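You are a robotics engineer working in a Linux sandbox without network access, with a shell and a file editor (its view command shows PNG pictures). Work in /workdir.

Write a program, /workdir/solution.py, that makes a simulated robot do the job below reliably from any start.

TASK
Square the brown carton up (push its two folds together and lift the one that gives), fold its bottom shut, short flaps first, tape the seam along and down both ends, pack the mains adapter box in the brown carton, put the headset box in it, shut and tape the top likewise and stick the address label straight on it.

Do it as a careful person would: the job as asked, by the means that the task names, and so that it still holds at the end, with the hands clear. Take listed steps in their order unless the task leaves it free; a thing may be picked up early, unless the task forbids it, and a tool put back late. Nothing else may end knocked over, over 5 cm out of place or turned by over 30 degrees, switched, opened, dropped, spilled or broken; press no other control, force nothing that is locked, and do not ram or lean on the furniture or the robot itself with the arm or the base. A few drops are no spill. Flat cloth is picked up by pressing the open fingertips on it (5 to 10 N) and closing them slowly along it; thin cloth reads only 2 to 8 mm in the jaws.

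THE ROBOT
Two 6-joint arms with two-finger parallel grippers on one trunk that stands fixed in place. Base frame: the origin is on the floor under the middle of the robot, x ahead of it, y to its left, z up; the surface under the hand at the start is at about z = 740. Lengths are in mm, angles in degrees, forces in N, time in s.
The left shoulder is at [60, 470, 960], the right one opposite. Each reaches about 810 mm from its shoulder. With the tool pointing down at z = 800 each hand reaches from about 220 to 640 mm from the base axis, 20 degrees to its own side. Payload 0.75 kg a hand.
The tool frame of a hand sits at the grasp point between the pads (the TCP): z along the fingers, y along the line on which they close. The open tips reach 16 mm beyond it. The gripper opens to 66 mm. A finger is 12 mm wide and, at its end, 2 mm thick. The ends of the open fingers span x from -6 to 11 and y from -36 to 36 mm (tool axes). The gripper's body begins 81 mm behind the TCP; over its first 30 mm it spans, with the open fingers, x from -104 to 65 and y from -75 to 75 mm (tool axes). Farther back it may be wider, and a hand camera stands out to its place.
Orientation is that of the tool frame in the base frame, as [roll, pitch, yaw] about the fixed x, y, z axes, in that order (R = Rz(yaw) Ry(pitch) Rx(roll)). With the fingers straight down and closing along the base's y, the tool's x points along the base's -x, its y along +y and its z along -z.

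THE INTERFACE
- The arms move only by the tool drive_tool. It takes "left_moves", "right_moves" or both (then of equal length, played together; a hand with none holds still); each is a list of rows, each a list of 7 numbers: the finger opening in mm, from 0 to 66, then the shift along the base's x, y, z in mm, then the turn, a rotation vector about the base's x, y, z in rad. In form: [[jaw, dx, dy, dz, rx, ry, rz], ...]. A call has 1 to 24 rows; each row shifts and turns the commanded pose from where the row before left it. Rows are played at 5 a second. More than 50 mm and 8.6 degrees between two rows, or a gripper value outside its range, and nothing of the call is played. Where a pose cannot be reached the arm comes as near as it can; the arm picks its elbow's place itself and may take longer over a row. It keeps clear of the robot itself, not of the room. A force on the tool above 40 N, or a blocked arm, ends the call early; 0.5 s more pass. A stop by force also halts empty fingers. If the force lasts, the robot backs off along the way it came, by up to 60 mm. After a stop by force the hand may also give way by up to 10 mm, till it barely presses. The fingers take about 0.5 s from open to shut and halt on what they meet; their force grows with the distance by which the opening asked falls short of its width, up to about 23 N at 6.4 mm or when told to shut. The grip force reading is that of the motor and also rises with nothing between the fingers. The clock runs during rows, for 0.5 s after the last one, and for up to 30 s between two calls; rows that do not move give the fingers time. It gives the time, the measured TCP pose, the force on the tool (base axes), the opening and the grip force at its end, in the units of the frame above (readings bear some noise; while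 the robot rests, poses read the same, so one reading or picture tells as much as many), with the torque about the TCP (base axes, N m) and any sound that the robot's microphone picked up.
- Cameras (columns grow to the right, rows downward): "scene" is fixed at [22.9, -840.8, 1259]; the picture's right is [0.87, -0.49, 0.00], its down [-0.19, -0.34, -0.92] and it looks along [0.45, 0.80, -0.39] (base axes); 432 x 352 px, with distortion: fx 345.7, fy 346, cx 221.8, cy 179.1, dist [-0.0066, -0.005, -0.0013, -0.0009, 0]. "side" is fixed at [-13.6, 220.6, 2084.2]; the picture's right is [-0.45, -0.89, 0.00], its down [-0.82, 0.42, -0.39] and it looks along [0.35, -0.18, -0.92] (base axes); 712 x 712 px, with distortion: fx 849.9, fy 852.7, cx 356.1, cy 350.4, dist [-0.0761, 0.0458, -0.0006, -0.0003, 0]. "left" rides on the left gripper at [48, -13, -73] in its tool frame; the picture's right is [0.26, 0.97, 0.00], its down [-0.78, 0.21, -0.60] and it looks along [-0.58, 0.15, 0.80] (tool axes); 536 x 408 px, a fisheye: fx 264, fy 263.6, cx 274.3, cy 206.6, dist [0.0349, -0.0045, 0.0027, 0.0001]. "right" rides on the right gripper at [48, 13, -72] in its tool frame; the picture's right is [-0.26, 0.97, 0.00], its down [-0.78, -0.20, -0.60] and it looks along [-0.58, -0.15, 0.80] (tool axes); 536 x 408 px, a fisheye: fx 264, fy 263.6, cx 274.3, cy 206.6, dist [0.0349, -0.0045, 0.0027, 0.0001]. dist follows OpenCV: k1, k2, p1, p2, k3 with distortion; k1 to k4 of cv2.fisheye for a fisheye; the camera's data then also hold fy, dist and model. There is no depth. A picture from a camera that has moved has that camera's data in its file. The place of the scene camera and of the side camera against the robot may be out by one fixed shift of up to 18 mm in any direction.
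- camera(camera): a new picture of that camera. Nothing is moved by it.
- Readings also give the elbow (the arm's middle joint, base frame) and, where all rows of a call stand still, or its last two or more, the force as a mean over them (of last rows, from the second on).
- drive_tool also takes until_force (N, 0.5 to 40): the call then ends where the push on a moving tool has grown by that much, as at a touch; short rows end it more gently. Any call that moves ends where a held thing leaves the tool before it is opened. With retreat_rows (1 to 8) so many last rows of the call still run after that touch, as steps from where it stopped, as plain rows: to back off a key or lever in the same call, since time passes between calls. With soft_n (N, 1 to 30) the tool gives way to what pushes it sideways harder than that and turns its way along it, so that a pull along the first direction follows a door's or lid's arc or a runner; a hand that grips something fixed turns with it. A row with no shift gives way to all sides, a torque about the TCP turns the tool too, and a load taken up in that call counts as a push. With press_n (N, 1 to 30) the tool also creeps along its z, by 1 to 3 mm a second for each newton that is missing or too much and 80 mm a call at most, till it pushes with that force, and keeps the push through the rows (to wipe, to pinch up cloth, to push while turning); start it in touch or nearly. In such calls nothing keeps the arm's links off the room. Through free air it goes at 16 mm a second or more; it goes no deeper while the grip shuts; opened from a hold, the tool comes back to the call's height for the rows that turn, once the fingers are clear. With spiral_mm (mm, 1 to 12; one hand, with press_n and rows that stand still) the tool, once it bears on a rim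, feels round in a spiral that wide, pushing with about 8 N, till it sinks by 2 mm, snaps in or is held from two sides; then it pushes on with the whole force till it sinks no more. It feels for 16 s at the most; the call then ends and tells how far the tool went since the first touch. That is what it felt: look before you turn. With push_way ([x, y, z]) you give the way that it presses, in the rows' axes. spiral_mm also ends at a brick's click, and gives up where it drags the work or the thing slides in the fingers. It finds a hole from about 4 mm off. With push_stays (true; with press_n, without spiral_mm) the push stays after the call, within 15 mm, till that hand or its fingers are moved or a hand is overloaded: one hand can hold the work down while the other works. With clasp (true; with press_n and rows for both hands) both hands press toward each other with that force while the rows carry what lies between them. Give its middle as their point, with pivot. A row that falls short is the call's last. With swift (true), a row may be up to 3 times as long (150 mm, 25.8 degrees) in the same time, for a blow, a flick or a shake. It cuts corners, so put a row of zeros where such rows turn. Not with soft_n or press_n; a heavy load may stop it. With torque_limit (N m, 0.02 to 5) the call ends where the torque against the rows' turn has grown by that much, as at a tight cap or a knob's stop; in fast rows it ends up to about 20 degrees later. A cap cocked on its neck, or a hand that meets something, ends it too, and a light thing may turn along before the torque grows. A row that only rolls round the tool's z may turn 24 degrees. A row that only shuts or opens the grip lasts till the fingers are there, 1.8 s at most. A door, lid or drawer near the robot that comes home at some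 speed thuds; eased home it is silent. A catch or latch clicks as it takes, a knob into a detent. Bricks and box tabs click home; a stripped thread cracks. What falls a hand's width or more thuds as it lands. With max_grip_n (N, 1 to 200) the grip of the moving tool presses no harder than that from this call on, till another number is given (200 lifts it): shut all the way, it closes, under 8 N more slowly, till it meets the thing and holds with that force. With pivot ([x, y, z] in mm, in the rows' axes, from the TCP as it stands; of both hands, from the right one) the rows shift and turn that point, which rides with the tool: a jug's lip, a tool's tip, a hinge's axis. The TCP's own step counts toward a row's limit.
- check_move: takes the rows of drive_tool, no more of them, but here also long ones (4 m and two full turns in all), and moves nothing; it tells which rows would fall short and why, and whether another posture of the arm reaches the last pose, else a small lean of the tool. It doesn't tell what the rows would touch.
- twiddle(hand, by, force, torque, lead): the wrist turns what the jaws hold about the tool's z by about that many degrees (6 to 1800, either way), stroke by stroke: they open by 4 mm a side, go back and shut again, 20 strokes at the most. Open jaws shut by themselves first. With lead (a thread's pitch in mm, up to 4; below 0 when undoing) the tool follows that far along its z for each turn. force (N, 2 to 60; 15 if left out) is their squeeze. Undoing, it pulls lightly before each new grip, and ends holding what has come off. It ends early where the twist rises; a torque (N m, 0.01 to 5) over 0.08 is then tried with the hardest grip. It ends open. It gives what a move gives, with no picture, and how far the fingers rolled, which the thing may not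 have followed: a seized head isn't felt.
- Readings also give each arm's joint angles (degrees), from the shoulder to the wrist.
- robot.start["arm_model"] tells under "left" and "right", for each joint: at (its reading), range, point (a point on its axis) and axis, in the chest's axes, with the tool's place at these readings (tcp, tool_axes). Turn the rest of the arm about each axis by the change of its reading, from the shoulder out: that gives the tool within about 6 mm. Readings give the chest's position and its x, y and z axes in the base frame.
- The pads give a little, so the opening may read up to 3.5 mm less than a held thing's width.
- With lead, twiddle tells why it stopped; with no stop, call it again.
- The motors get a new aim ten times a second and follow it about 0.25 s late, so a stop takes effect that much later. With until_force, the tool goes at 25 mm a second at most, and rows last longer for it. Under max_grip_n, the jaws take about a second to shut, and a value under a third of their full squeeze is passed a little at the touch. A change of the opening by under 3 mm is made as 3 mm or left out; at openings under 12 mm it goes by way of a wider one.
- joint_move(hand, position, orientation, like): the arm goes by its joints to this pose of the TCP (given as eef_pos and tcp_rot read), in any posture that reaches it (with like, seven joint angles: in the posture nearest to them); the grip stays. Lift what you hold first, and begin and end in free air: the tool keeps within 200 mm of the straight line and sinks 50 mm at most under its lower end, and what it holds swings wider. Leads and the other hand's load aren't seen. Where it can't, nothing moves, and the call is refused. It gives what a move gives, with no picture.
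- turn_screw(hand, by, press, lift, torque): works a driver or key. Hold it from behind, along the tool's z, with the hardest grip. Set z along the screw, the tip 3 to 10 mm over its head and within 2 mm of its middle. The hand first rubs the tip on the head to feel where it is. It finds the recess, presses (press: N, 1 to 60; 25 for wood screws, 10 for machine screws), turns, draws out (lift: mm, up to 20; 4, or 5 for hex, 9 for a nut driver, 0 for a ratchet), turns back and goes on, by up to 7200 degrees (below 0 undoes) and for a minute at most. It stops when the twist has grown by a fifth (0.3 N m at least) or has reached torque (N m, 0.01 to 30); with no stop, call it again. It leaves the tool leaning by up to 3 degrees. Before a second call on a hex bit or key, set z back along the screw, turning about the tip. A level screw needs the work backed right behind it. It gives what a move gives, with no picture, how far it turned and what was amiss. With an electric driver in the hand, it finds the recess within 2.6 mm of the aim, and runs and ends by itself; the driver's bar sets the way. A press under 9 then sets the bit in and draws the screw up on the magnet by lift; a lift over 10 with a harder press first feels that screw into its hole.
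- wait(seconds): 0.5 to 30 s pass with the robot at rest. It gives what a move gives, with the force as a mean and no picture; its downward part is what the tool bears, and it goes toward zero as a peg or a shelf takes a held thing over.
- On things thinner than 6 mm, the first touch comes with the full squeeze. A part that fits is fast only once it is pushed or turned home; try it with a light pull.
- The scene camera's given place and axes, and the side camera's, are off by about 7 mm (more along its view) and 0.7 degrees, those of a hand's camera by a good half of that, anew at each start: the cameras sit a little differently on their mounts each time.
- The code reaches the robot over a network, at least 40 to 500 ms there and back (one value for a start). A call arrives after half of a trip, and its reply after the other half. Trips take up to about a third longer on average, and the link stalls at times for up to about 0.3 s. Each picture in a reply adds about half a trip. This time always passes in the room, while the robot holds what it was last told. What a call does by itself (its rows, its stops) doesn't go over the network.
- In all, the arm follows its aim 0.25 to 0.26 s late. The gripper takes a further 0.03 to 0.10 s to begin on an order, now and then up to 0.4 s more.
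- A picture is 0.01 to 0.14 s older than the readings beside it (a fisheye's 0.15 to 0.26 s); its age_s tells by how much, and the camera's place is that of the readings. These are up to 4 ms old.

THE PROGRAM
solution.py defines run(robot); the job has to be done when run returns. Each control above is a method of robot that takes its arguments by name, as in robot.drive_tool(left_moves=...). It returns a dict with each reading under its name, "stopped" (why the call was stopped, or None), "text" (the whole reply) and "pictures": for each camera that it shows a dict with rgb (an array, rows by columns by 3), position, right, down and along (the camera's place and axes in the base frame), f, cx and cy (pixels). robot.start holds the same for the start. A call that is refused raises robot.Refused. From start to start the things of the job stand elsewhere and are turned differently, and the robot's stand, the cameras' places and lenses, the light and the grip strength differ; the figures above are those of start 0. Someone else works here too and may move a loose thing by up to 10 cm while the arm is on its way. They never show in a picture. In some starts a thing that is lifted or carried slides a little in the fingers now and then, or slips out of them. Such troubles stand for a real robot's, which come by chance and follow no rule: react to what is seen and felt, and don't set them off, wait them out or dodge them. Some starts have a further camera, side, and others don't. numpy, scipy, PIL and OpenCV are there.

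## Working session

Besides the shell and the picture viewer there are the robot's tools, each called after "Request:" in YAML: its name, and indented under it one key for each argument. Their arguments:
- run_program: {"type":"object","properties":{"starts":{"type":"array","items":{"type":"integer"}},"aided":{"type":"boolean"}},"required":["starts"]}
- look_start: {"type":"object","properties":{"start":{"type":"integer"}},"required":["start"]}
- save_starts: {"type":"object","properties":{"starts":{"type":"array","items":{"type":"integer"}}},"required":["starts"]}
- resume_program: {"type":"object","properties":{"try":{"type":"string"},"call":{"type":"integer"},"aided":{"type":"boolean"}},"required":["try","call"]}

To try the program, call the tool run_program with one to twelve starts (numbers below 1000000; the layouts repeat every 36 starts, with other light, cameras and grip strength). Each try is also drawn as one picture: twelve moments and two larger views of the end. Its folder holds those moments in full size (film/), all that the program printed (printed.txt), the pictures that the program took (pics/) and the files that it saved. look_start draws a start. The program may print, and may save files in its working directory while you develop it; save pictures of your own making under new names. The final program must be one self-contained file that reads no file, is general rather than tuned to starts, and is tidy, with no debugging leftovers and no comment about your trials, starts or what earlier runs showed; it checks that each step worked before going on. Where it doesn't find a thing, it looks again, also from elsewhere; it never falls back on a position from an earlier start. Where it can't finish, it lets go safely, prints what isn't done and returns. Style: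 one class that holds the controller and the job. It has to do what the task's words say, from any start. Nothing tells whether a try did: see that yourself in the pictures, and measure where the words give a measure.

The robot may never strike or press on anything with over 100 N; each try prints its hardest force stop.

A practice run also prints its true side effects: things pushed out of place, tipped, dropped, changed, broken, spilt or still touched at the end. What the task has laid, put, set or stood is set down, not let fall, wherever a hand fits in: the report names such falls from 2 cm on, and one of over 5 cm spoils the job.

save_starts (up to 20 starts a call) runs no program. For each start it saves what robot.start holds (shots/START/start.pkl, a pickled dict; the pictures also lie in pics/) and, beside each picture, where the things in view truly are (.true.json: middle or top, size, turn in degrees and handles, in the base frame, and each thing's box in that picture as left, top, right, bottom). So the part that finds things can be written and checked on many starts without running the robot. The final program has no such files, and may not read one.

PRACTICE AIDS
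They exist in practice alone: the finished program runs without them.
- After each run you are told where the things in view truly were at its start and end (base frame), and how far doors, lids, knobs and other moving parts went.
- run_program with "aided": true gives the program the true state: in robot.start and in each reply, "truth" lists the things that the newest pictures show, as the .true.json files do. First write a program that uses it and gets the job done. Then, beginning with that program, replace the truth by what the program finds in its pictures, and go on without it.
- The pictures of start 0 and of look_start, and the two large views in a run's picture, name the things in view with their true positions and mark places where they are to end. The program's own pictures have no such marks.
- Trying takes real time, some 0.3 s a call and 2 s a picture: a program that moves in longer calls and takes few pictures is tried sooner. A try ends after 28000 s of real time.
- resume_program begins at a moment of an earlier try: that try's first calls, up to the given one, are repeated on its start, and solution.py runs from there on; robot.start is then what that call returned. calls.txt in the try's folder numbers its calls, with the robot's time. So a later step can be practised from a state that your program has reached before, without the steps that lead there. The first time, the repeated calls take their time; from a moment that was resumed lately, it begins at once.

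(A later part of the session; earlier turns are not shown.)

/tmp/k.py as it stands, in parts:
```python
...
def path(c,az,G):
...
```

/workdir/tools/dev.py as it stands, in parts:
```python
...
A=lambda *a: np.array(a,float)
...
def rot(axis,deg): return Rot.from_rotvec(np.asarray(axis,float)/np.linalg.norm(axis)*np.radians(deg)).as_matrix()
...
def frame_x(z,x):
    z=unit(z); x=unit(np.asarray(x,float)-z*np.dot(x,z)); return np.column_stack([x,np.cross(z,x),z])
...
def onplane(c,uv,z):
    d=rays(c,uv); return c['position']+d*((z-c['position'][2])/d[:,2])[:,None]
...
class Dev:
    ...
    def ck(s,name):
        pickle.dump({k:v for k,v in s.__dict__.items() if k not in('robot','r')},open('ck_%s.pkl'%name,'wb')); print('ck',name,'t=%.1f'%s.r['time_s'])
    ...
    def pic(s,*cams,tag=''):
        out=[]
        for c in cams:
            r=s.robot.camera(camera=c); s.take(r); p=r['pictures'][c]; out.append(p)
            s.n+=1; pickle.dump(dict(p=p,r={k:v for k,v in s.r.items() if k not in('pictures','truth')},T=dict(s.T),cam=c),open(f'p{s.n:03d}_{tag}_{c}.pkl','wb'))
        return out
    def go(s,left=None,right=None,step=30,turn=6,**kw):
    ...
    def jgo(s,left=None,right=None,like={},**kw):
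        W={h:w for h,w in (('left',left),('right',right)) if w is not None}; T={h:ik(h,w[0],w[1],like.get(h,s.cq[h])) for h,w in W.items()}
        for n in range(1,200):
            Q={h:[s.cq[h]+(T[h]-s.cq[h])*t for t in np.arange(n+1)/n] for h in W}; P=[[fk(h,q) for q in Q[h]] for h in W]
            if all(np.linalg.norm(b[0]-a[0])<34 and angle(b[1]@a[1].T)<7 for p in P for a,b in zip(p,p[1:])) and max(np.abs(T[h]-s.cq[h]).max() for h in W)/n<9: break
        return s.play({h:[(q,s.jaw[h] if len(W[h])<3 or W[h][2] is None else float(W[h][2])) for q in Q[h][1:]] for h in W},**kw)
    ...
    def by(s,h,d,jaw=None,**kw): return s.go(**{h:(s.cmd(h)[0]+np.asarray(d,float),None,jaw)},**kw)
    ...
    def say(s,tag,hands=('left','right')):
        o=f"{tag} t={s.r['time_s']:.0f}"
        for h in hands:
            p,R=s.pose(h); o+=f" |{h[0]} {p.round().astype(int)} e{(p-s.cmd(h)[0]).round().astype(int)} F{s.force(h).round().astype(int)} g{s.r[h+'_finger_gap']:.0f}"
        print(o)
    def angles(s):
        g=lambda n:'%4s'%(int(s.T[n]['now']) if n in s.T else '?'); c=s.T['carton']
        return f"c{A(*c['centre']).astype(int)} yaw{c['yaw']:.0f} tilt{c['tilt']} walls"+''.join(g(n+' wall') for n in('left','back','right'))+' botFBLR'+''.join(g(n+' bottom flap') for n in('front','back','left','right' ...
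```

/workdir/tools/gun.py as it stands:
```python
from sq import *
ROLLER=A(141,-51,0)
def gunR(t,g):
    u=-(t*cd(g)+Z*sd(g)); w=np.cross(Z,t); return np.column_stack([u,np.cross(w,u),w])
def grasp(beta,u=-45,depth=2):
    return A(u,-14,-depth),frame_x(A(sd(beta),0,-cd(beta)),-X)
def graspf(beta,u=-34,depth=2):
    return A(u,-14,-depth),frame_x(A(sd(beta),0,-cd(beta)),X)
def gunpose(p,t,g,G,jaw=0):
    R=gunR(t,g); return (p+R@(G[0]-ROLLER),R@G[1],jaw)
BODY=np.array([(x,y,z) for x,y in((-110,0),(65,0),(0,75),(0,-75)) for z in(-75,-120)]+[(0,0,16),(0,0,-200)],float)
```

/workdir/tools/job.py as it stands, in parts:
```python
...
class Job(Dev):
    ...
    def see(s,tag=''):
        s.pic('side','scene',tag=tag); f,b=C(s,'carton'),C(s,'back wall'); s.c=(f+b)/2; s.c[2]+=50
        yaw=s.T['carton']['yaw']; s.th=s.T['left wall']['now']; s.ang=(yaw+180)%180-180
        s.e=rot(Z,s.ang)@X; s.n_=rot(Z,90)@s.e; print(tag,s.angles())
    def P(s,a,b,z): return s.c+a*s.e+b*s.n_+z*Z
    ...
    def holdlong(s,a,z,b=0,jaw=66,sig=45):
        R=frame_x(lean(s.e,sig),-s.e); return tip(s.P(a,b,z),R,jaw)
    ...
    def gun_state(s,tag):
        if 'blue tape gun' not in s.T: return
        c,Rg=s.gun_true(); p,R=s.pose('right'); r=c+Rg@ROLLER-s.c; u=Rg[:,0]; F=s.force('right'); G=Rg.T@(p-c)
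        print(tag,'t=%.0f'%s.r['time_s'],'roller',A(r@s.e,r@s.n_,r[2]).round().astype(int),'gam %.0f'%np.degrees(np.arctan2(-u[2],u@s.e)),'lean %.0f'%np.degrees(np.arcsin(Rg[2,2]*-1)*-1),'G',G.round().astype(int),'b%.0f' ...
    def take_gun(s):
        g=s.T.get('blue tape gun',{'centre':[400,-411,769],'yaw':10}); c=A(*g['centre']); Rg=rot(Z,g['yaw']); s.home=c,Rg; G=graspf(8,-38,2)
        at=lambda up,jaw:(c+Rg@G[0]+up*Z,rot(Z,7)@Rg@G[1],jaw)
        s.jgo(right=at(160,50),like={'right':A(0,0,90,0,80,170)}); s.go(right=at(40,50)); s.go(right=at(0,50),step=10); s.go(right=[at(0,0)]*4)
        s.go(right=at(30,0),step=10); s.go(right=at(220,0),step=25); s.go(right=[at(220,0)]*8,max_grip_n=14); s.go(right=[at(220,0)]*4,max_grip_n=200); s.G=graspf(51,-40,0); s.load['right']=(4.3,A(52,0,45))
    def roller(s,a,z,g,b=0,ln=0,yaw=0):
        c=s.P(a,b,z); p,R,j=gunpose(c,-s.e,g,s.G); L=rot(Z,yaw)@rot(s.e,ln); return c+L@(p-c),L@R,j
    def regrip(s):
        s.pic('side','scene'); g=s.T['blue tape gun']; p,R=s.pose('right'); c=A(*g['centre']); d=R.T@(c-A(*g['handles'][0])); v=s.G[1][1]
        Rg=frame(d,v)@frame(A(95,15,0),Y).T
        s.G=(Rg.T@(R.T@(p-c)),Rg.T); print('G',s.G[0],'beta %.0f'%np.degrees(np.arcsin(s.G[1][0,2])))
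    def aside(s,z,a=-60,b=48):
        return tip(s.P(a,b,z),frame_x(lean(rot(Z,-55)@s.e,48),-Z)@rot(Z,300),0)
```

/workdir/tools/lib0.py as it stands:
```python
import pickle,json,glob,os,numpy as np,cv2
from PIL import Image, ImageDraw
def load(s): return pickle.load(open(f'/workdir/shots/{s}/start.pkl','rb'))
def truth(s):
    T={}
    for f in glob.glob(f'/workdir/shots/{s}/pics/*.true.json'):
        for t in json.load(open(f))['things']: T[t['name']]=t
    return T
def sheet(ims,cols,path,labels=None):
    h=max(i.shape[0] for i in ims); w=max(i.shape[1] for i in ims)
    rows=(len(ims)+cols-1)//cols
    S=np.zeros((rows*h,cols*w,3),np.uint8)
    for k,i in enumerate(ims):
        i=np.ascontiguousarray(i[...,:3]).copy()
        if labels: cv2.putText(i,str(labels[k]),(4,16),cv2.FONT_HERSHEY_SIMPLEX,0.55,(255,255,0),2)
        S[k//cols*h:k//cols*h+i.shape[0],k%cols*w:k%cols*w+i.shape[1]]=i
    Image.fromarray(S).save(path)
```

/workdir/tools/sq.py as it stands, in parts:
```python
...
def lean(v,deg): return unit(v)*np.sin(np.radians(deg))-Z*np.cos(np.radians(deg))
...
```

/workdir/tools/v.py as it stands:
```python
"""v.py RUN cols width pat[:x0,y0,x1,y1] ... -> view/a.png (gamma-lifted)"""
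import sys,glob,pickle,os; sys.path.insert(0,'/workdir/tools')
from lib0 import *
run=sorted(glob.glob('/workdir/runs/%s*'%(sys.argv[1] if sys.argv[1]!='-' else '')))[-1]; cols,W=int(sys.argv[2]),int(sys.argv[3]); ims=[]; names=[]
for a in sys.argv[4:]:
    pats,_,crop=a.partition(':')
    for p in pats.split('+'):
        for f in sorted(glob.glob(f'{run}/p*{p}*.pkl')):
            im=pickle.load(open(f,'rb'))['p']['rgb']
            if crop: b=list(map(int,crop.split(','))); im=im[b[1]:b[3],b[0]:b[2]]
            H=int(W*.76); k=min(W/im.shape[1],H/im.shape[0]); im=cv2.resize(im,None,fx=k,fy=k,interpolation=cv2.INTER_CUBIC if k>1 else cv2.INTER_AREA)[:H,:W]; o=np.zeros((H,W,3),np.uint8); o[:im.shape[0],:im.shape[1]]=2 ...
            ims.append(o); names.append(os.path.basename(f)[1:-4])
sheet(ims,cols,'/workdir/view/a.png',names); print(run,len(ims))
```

View /workdir/view/a.png

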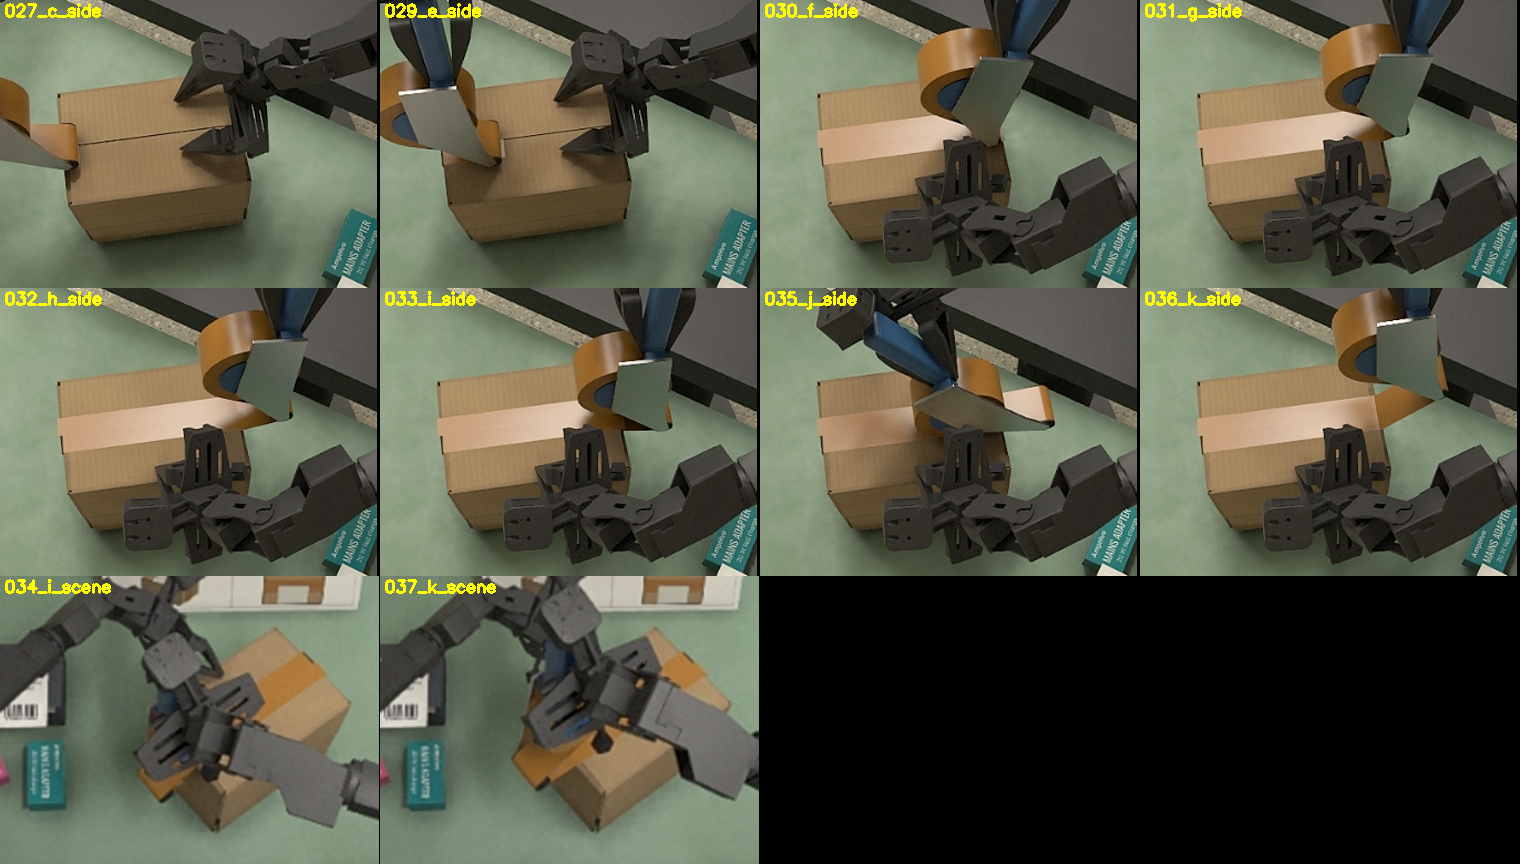

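```bash
cd /workdir
cat > solution.py <<'E'
import sys; sys.path.insert(0,'/workdir/tools')
from job import *
def run(robot):
    d=Job(robot,load=('059','end')); r=lambda a,z,g,y=0:d.roller(a,z,g,8,2,y)
    def st(t,*c): d.pic('side',*c,tag=t); d.gun_state(t)
    d.go(right=r(-125,2,55),step=6); st('a'); d.go(right=[r(-138,0,55),r(-138,-50,55)],step=6); st('b','scene'); d.ck('low')
    d.go(right=r(-115,-50,55),step=6); st('c'); d.go(right=r(-92,-50,55),step=6); st('d'); d.go(right=r(-92,-50,68),turn=3); st('e')
    d.go(right=r(-160,-50,65),step=8); st('f'); d.go(right=r(-165,40,80)); d.go(right=r(-100,100,90,0)); st('g','scene'); print(d.angles())
E
AZ=-54 YW=-74 python3 tools/dry.py 402
```

```text
FAIL [('run', 6)] RuntimeError('right unreachable wp0 t1.00 [ 287.    83.  1088.9] q=None from [ 82.   49.3  19.9 -49.6  95.4  22.7]')
```

```bash
cd /workdir; sed -i 's/,55)/,73)/g; s/r(-92,-50,68)/r(-92,-45,85)/; s/r(-160,-50,65)/r(-160,-45,80)/; s/r(-165,40,80)/r(-165,40,88)/; s/r(-100,100,90,0)/r(-60,80,95,0)/' solution.py; AZ=-54 YW=-74 python3 tools/dry.py 402
```

```text
402 right [ 52.   8.  51. -38.  51.  18.] [76. 29. 83. -6. 77. 43.]
  near {('run', 6): (23, 'rail', 'nose'), ('run', 8): (19, 'rail', 'nose')}
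```

Request:
resume_program:
  try: "059_start17"
  call: 116
  aided: true

```text
start 17: the program ran to its end; ended at 246 s after 17 calls; force stops 0; side effects: mo carton back bottom is still touched; mo gun is still touched; picture: runs/060_start17/film.png
truly, at the start (base frame, mm): brown carton middle [366.0, 0.0, 742.0], turned -90.0 degrees; mains adapter box middle [370.0, 208.0, 758.0], turned -178.0 degrees; brown carton inside top [321.0, 0.0, 818.0], turned -90.0 degrees; headset box middle [370.0, 327.0, 756.0], turned 116.0 degrees; address label middle [481.0, 255.0, 815.0], turned -90.0 degrees; brown carton front bottom flap middle [277.0, 0.0, 742.0], turned to 0.0 degrees (shut 90.0, open 0.0); brown carton left bottom flap middle [281.0, 35.0, 748.0], turned to 0.0 degrees (shut 90.0, open 0.0); brown carton left wall middle [366.0, 35.0, 748.0], turned to 2.0 degrees (shut 90.0, open 0.0); brown carton back bottom flap middle [277.0, -150.0, 751.0], turned to 0.0 degrees (shut 90.0, open 0.0); brown carton back wall middle [366.0, -150.0, 751.0], turned to 178.0 degrees (shut 90.0, open 0.0); brown carton left top flap middle [451.0, 35.0, 748.0], turned to 0.0 degrees (shut 90.0, open 0.0); brown carton front top flap middle [455.0, 0.0, 742.0], turned to 0.0 degrees (shut 90.0, open 0.0); brown carton back top flap middle [455.0, -150.0, 751.0], turned to 0.0 degrees (shut 90.0, open 0.0); label feeder middle [507.0, 255.0, 777.0], turned -90.0 degrees; blue tape gun middle [400.0, -411.0, 769.0], turned 10.0 degrees
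truly, at the end (base frame, mm): brown carton middle [344.0, -120.0, 866.0], turned -54.0 degrees; mains adapter box middle [367.0, 221.0, 758.0], turned -178.0 degrees; brown carton inside top [406.0, -75.0, 911.0], turned -54.0 degrees; headset box middle [370.0, 327.0, 756.0], turned 116.0 degrees; address label middle [481.0, 255.0, 815.0], turned -90.0 degrees; brown carton back bottom flap middle [434.0, -48.0, 917.0], turned to 90.3 degrees (shut 90.0, open 0.0); blue tape gun middle [408.0, -76.0, 1130.0], turned 114.0 degrees; brown carton back wall middle [465.0, -25.0, 866.0], turned to 87.8 degrees (shut 90.0, open 0.0); brown carton left bottom flap middle [363.0, -12.0, 913.0], turned to 90.0 degrees (shut 90.0, open 0.0); brown carton front bottom flap middle [375.0, -97.0, 917.0], turned to 90.3 degrees (shut 90.0, open 0.0); brown carton right bottom flap middle [446.0, -133.0, 913.0], turned to 90.0 degrees (shut 90.0, open 0.0); brown carton left wall middle [339.0, 18.0, 866.0], turned to 92.2 degrees (shut 90.0, open 0.0); brown carton right wall middle [470.0, -163.0, 866.0], turned to 92.2 degrees (shut 90.0, open 0.0); brown carton back top flap middle [463.0, -27.0, 778.0], turned to 3.7 degrees (shut 90.0, open 0.0); brown carton left top flap middle [339.0, 18.0, 781.0], turned to 0.0 degrees (shut 90.0, open 0.0); brown carton right top flap middle [470.0, -163.0, 781.0], turned to 0.0 degrees (shut 90.0, open 0.0)
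truly, parts that move: brown carton front bottom flap turns from 90 (shut) to 0 (open) degrees: 0 at the start, 0 to 90.3 on the way, 90.3 at the end; brown carton left bottom flap turns from 90 (shut) to 0 (open) degrees: 0 at the start, 0 to 90 on the way, 90 at the end; brown carton left wall turns from 90 (shut) to 0 (open) degrees: 2 at the start, 2 to 92.4 on the way, 92.2 at the end; brown carton back bottom flap turns from 90 (shut) to 0 (open) degrees: 0 at the start, 0 to 90.3 on the way, 90.3 at the end; brown carton back wall turns from 90 (shut) to 0 (open) degrees: 178 at the start, 87.6 to 178 on the way, 87.8 at the end; brown carton left top flap turns from 90 (shut) to 0 (open) degrees: 0 at the start, 0 to 0 on the way, 0 at the end; brown carton front top flap turns from 90 (shut) to 0 (open) degrees: 0 at the start, 0 to 0.8 on the way, 0.8 at the end; brown carton back top flap turns from 90 (shut) to 0 (open) degrees: 0 at the start, 0 to 3.9 on the way, 3.7 at the end
a t=227 roller [-127   -2    4] gam 73 lean -1 G [-43 -11  -2] b50 F [  8 -11  -9] M0.04 g21.8
b t=231 roller [-142    0  -46] gam 73 lean -1 G [-43 -12  -2] b50 F [-12  13   1] M0.24 g21.8
ck low t=230.6
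c t=233 roller [-140   -2  -40] gam 76 lean -2 G [-43 -12  -2] b50 F [-12   9   1] M0.47 g21.8
d t=236 roller [-136   -2  -34] gam 79 lean -3 G [-42 -13  -2] b51 F [-14   7   4] M0.81 g22.2
e t=238 roller [-142   -2  -25] gam 94 lean -3 G [-44 -14  -2] b50 F [-11   7   4] M0.96 g22.6
f t=241 roller [-167    2  -42] gam 83 lean -2 G [-43 -13  -2] b51 F [  8 -10  -8] M0.25 g21.8
g t=245 roller [-62   9  80] gam 97 lean -2 G [-45 -12   0] b51 F [-3 13  3] M0.12 g21.8
c[ 344 -120  866] yaw-54 tilt90 walls  92  87  92 botFBLR  90  90  90  90 top   0   3   0   0
```

```bash
cd /workdir; python3 tools/v.py 060 3 480 b_side+d_side+f_side+g_side:260,260,500,442 b_scene+g_scene:150,100,350,252
```

```text
/workdir/runs/060_start17 6
```

View /workdir/view/a.png

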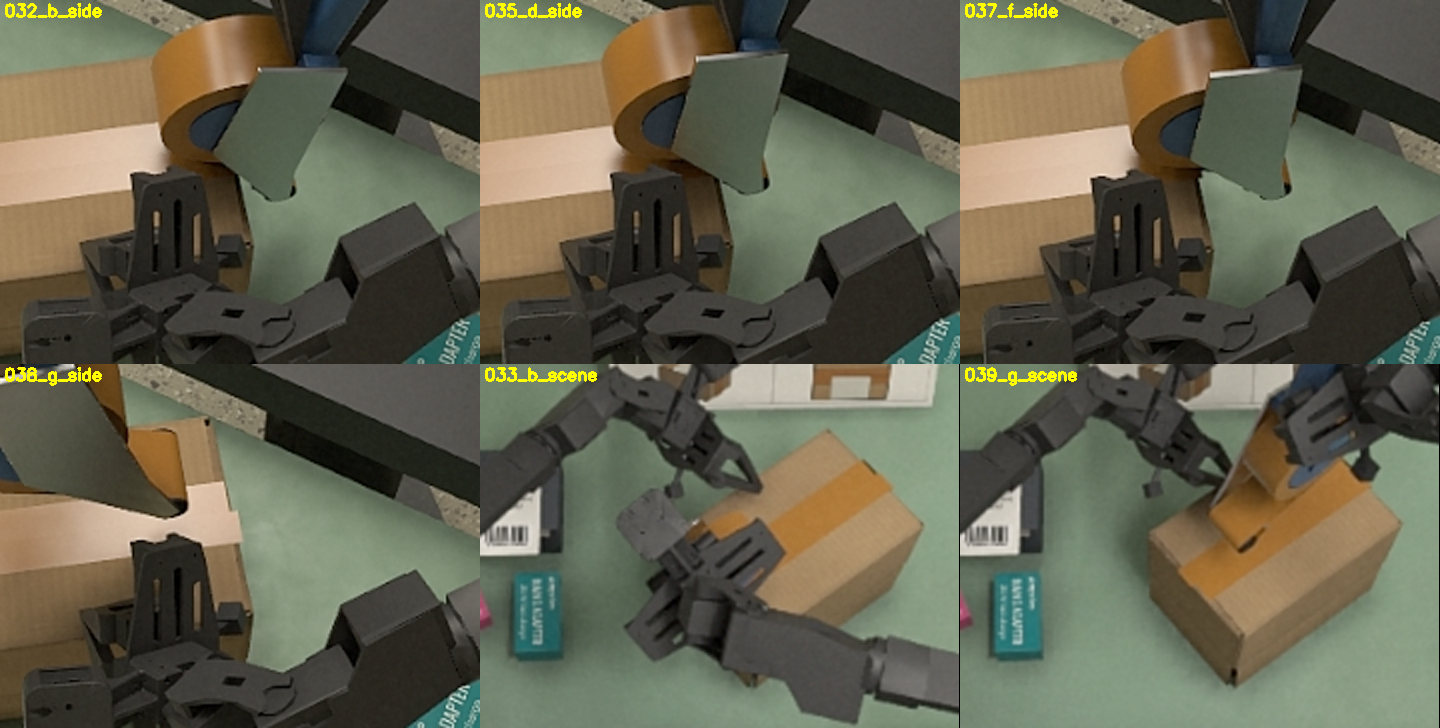

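```bash
cd /workdir; python3 - <<'E'
import sys; sys.path.insert(0,'tools')
from lib0 import *
import pickle
o=''
for s in range(36):
    st=pickle.load(open(f'shots/{s}/start.pkl','rb')); p=st['pictures']
    o+=f"{s}:{np.array(p['scene']['position']).round(-1).astype(int).tolist()} "
print(o)
ims=[]
for s in(17,3,5,8,12,20): 
    st=pickle.load(open(f'shots/{s}/start.pkl','rb')); ims.append(cv2.resize(st['pictures']['side']['rgb'],(400,400)))
sheet(ims,3,'view/a.png',['17','3','5','8','12','20'])
E
```

```text
0:[20, -840, 1260] 1:[160, -1210, 1100] 2:[100, 10, 1750] 3:[130, 650, 1120] 4:[130, -1200, 1190] 5:[0, 760, 1240] 6:[110, -810, 1080] 7:[-90, 460, 1230] 8:[-100, 140, 2000] 9:[-430, 490, 1350] 10:[640, -130, 1710] 11:[210, 750, 1090] 12:[100, -320, 2050] 13:[80, 140, 1730] 14:[110, 50, 2100] 15:[140, -860, 1100] 16:[260, 240, 1740] 17:[-110, 90, 2020] 18:[-10, -1580, 1420] 19:[120, -810, 1220] 20:[180, -170, 1750] 21:[230, -860, 1090] 22:[140, -950, 1190] 23:[170, -1000, 1080] 24:[50, 120, 2110] 25:[30, -910, 1220] 26:[-180, 470, 1180] 27:[210, 180, 1810] 28:[-190, 430, 1130] 29:[150, -850, 1270] 30:[120, 280, 1730] 31:[150, -760, 1070] 32:[50, 760, 1170] 33:[500, 140, 1720] 34:[60, -800, 1260] 35:[230, -800, 1150] 
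```

View /workdir/view/a.png

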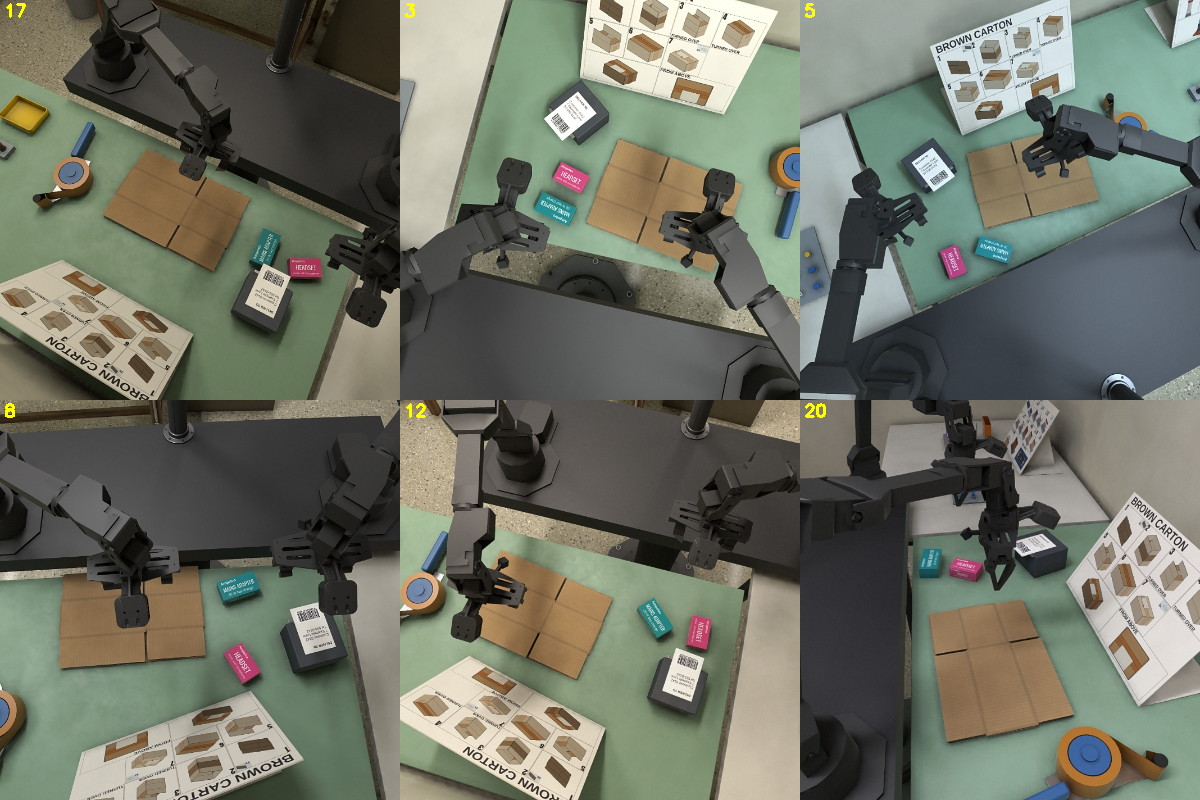

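```bash
cd /workdir; cat > /tmp/k.py <<'E'
import sys,pickle; sys.path.insert(0,'/workdir/tools')
from job import *
for s,uv in((8,(178*1.78,32*1.78)),(12,(296*1.78,28*1.78))):
    p=dict(pickle.load(open(f'/workdir/shots/{s}/start.pkl','rb'))['pictures']['side'])
    for k in('position','right','down','along'): p[k]=np.array(p[k],float)
    print('pole',onplane(p,uv,826))
G=graspf(51,-42,0)
def wr(c,az,a,z,g):
    e=rot(Z,az)@X; p,R,_=gunpose(c+a*e+z*Z,-e,g,G); w=p-R[:,2]*199.7; return np.linalg.norm(w-SH['right']),w,ik('right',p,R)
for az in(-55,-45,-35,-25):
  for y in(-70,-120,-170):
    o=f'az{az} y{y}:'
    for x in(340,390,455):
        c=A(x,y,916); st=max(wr(c,az,a,z,110)[0] for a,z in((150,-55),(120,22))); en=[wr(c,az,a,z,g) for a,z,g in((-138,0,35),(-105,-50,56),(-150,-50,56))]
        q5=min(abs(q[4]) if q is not None else 99 for q in[wr(A(x,y,841),az,a,z,g)[2] for a,z,g in((90,-55,110),(100,0,95),(50,0,85),(0,0,70),(-100,0,40),(-90,-55,32))])
        o+=f'  [{st:.0f} {max(e[0] for e in en):.0f} wx{en[0][1][0]:4.0f} q5 {q5:.0f}]'
    print(o)
E
python3 /tmp/k.py
```

```text
pole [[-234.3   14.5  826. ]]
pole [[-223.4   13.9  826. ]]
az-55 y-70:  [449 677 wx  11 q5 30]  [487 675 wx  61 q5 34]  [540 678 wx 126 q5 40]
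az-55 y-120:  [440 629 wx  11 q5 35]  [479 627 wx  61 q5 37]  [532 630 wx 126 q5 38]
az-55 y-170:  [437 581 wx  11 q5 36]  [476 579 wx  61 q5 35]  [529 583 wx 126 q5 36]
az-45 y-70:  [491 623 wx -27 q5 37]  [531 618 wx  23 q5 38]  [585 617 wx  88 q5 41]
az-45 y-120:  [481 576 wx -27 q5 35]  [522 570 wx  23 q5 36]  [577 570 wx  88 q5 39]
az-45 y-170:  [476 529 wx -27 q5 34]  [517 523 wx  23 q5 35]  [573 522 wx  88 q5 37]
az-35 y-70:  [534 565 wx -55 q5 36]  [575 557 wx  -5 q5 39]  [630 553 wx  60 q5 39]
az-35 y-120:  [523 519 wx -55 q5 36]  [564 510 wx  -5 q5 36]  [621 506 wx  60 q5 35]
az-35 y-170:  [516 474 wx -55 q5 36]  [558 464 wx  -5 q5 33]  [615 460 wx  60 q5 31]
az-25 y-70:  [577 504 wx -70 q5 35]  [618 494 wx -20 q5 34]  [674 487 wx  45 q5 35]
az-25 y-120:  [564 460 wx -70 q5 32]  [606 448 wx -20 q5 31]  [663 441 wx  45 q5 31]
az-25 y-170:  [555 417 wx -70 q5 31]  [598 404 wx -20 q5 29]  [656 396 wx  45 q5 30]
```

```bash
cd /workdir; python3 - <<'E'
s=open('tools/job.py').read()
s=s.replace("def aside(s,z,a=-60,b=48):\n        return tip(s.P(a,b,z),frame_x(lean(rot(Z,-55)@s.e,48),-Z)@rot(Z,300),0)","def aside(s,z,a=-60,b=48,az=-55,spin=300):\n        return tip(s.P(a,b,z),frame_x(lean(rot(Z,az)@s.e,48),-Z)@rot(Z,spin),0)")
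open('tools/job.py','w').write(s)
E
cat > solution.py <<'E'
import sys; sys.path.insert(0,'/workdir/tools')
from job import *
def run(robot):
    d=Job(robot,load=('047','shut')); r=lambda a,z,g,y=0:d.roller(a,z,g,6,2,y)
    def st(t,*c): d.pic('side',*c,tag=t); d.gun_state(t)
    d.go(left=d.holdlong(-45,-40)); d.by('left',A(-10,-100,0),step=6); d.see('moved'); d.go(left=d.holdlong(-50,-46)); d.take_gun(); d.see('moved')
    d.jgo(right=r(200,20,85),like={'right':A(50,0,120,0,40,0)}); d.regrip(); d.go(right=r(150,-50,112)); d.ck('up'); d.go(right=r(88,-50,116),step=6); st('a')
    d.go(right=r(88,20,116),step=5); d.go(right=r(100,22,100),step=6); d.go(right=r(100,0,95),step=6)
    d.go(right=r(50,0,85),step=6); st('e'); print(d.angles()); d.ck('top'); s=lambda z:d.aside(z,-50,60,-48,290)
    d.go(left=[d.holdlong(-60,10),d.holdlong(-70,60,30)]); d.jgo(left=s(50)); d.go(left=[s(10),s(-44)],step=10); d.say('aside')
    d.go(right=r(-100,0,50),step=6); st('f'); d.ck('end'); d.go(right=r(-105,0,34),step=6); d.go(right=[r(-132,0,34),r(-132,-12,34)],step=5); st('h'); d.ck('over')
    d.go(right=r(-90,-10,28),step=6); st('i'); d.go(right=r(-90,-58,28),step=5); st('j','scene'); print(d.angles()); d.ck('down')
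    for g in(40,50,60): d.go(right=r(-92,-56,g),turn=3); st('k%d'%g)
    d.go(right=r(-155,-56,58),step=8); st('l'); d.go(right=r(-160,40,78)); st('m','scene'); print(d.angles())
E
AZ=-54 YW=-165 python3 tools/dry.py 395
```

```text
395 left [ 46.  29.  43. -20.  13.  -8.] [66. 52. 94. 49. 65. 26.]
395 right [ -3. -13.  50. -68.  20. -95.] [ 90.  42. 136.  51.  97. 169.]
  near {('run', 11): (21, 'rail', 'nose'), ('run', 12): (24, 'rail', 'roll'), ('run', 13): (21, 'finger-', 'nose'), ('run', 14): (22, 'finger-', 'nose')}
```

Request:
resume_program:
  try: "047_start17"
  call: 80
  aided: true

```text
start 17: the program crashed; ended at 194 s after 20 calls; force stops 0; side effects: mo carton front bottom is still touched; mo carton back bottom is still touched; picture: runs/061_start17/film.png
truly, at the start (base frame, mm): brown carton middle [366.0, 0.0, 742.0], turned -90.0 degrees; mains adapter box middle [370.0, 208.0, 758.0], turned -178.0 degrees; brown carton inside top [321.0, 0.0, 818.0], turned -90.0 degrees; headset box middle [370.0, 327.0, 756.0], turned 116.0 degrees; address label middle [481.0, 255.0, 815.0], turned -90.0 degrees; brown carton front bottom flap middle [277.0, 0.0, 742.0], turned to 0.0 degrees (shut 90.0, open 0.0); brown carton left bottom flap middle [281.0, 35.0, 748.0], turned to 0.0 degrees (shut 90.0, open 0.0); brown carton left wall middle [366.0, 35.0, 748.0], turned to 2.0 degrees (shut 90.0, open 0.0); brown carton back bottom flap middle [277.0, -150.0, 751.0], turned to 0.0 degrees (shut 90.0, open 0.0); brown carton back wall middle [366.0, -150.0, 751.0], turned to 178.0 degrees (shut 90.0, open 0.0); brown carton left top flap middle [451.0, 35.0, 748.0], turned to 0.0 degrees (shut 90.0, open 0.0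); brown carton front top flap middle [455.0, 0.0, 742.0], turned to 0.0 degrees (shut 90.0, open 0.0); brown carton back top flap middle [455.0, -150.0, 751.0], turned to 0.0 degrees (shut 90.0, open 0.0); label feeder middle [507.0, 255.0, 777.0], turned -90.0 degrees; blue tape gun middle [400.0, -411.0, 769.0], turned 10.0 degrees
truly, at the end (base frame, mm): brown carton middle [349.0, -123.0, 866.0], turned -52.0 degrees; mains adapter box middle [367.0, 221.0, 758.0], turned -178.0 degrees; brown carton inside top [409.0, -76.0, 911.0], turned -52.0 degrees; headset box middle [370.0, 327.0, 756.0], turned 116.0 degrees; address label middle [481.0, 255.0, 815.0], turned -90.0 degrees; brown carton front bottom flap middle [376.0, -102.0, 934.0], turned to 64.3 degrees (shut 90.0, open 0.0); brown carton left bottom flap middle [364.0, -17.0, 914.0], turned to 89.4 degrees (shut 90.0, open 0.0); brown carton back bottom flap middle [439.0, -50.0, 921.0], turned to 83.5 degrees (shut 90.0, open 0.0); brown carton right bottom flap middle [454.0, -133.0, 914.0], turned to 89.2 degrees (shut 90.0, open 0.0); brown carton left wall middle [340.0, 13.0, 866.0], turned to 90.7 degrees (shut 90.0, open 0.0); brown carton back wall middle [468.0, -27.0, 866.0], turned to 89.3 degrees (shut 90.0, open 0.0); brown carton right wall middle [478.0, -163.0, 866.0], turned to 90.7 degrees (shut 90.0, open 0.0); brown carton front top flap middle [349.0, -123.0, 778.0], turned to 1.0 degrees (shut 90.0, open 0.0); brown carton left top flap middle [340.0, 13.0, 782.0], turned to 0.0 degrees (shut 90.0, open 0.0); brown carton back top flap middle [468.0, -27.0, 778.0], turned to 1.1 degrees (shut 90.0, open 0.0); brown carton right top flap middle [478.0, -163.0, 782.0],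 turned to 0.0 degrees (shut 90.0, open 0.0)
truly, parts that move: brown carton front bottom flap turns from 90 (shut) to 0 (open) degrees: 0 at the start, 0 to 90.3 on the way, 64.3 at the end; brown carton left bottom flap turns from 90 (shut) to 0 (open) degrees: 0 at the start, 0 to 90 on the way, 89.4 at the end; brown carton left wall turns from 90 (shut) to 0 (open) degrees: 2 at the start, 2 to 92.4 on the way, 90.7 at the end; brown carton back bottom flap turns from 90 (shut) to 0 (open) degrees: 0 at the start, 0 to 90.3 on the way, 83.5 at the end; brown carton back wall turns from 90 (shut) to 0 (open) degrees: 178 at the start, 87.6 to 178 on the way, 89.3 at the end; brown carton left top flap turns from 90 (shut) to 0 (open) degrees: 0 at the start, 0 to 0 on the way, 0 at the end; brown carton front top flap turns from 90 (shut) to 0 (open) degrees: 0 at the start, 0 to 16.7 on the way, 1 at the end; brown carton back top flap turns from 90 (shut) to 0 (open) degrees: 0 at the start, -0.1 to 2.2 on the way, 1.1 at the end
moved c[ 337 -162  863] yaw-59 tilt89 walls  90  89  90 botFBLR  84  90  90  90 top  16   0   0   0
  ! stopped in row 4 (right hand): the held thing left the tool; the commanded pose is now the measured one
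moved c[ 349 -123  866] yaw-52 tilt90 walls  90  89  90 botFBLR  65  84  89  89 top   1   1   0   0
G [ 231.3  -15.6 -369.4] beta 44
Traceback (most recent call last):
  File "solution.py", line 7, in run
    d.jgo(right=r(200,20,85),like={'right':A(50,0,120,0,40,0)}); d.regrip(); d.go(right=r(150,-50,112)); d.ck('up'); d.go(right=r(88,-50,116),step=6); st('a')
                                                                             ~~~~^^^^^^^^^^^^^^^^^^^^^^
  File "/workdir/tools/dev.py", line 122, in go
    if q is None or margin(q-s.off[h])<0 or np.abs(q-Q[h][-1][0]).max()>60: raise RuntimeError(f'{h} unreachable wp{i} t{t:.2f} {b[0]} q={q} from {Q[h][-1][0]}')
                                                                            ^^^^^^^^^^^^^^^^^^^^^^^^^^^^^^^^^^^^^^^^^^^^^^^^^^^^^^^^^^^^^^^^^^^^^^^^^^^^^^^^^^^^^
RuntimeError: right unreachable wp0 t0.28 [798.5  40.7 782. ] q=None from [ 25.7  45.5  24.7   6.6  88.4 -14.9]
```

```bash
cd /workdir; python3 tools/v.py 061 3 480 j_side+k60_side+l_side+m_side:160,200,460,428 j_scene+m_scene:170,110,370,262;  grep drive runs/061*/calls.txt | tail -14 | tr '\n' ' '
```

```text
81 152.1 s drive_tool 82 156.4 s drive_tool 85 158.9 s drive_tool 86 164.7 s drive_tool 87 169.4 s drive_tool 88 171.3 s drive_tool 89 173.2 s drive_tool 90 175.0 s drive_tool 91 176.5 s drive_tool 92 178.7 s drive_tool 93 181.8 s drive_tool 94 183.4 s drive_tool 97 190.2 s drive_tool 98 192.3 s drive_tool Traceback (most recent call last):
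  File "/workdir/tools/v.py", line 13, in <module>
    sheet(ims,cols,'/workdir/view/a.png',names); print(run,len(ims))
    ~~~~~^^^^^^^^^^^^^^^^^^^^^^^^^^^^^^^^^^^^^^
  File "/workdir/tools/lib0.py", line 10, in sheet
    h=max(i.shape[0] for i in ims); w=max(i.shape[1] for i in ims)
ValueError: max() iterable argument is empty
```

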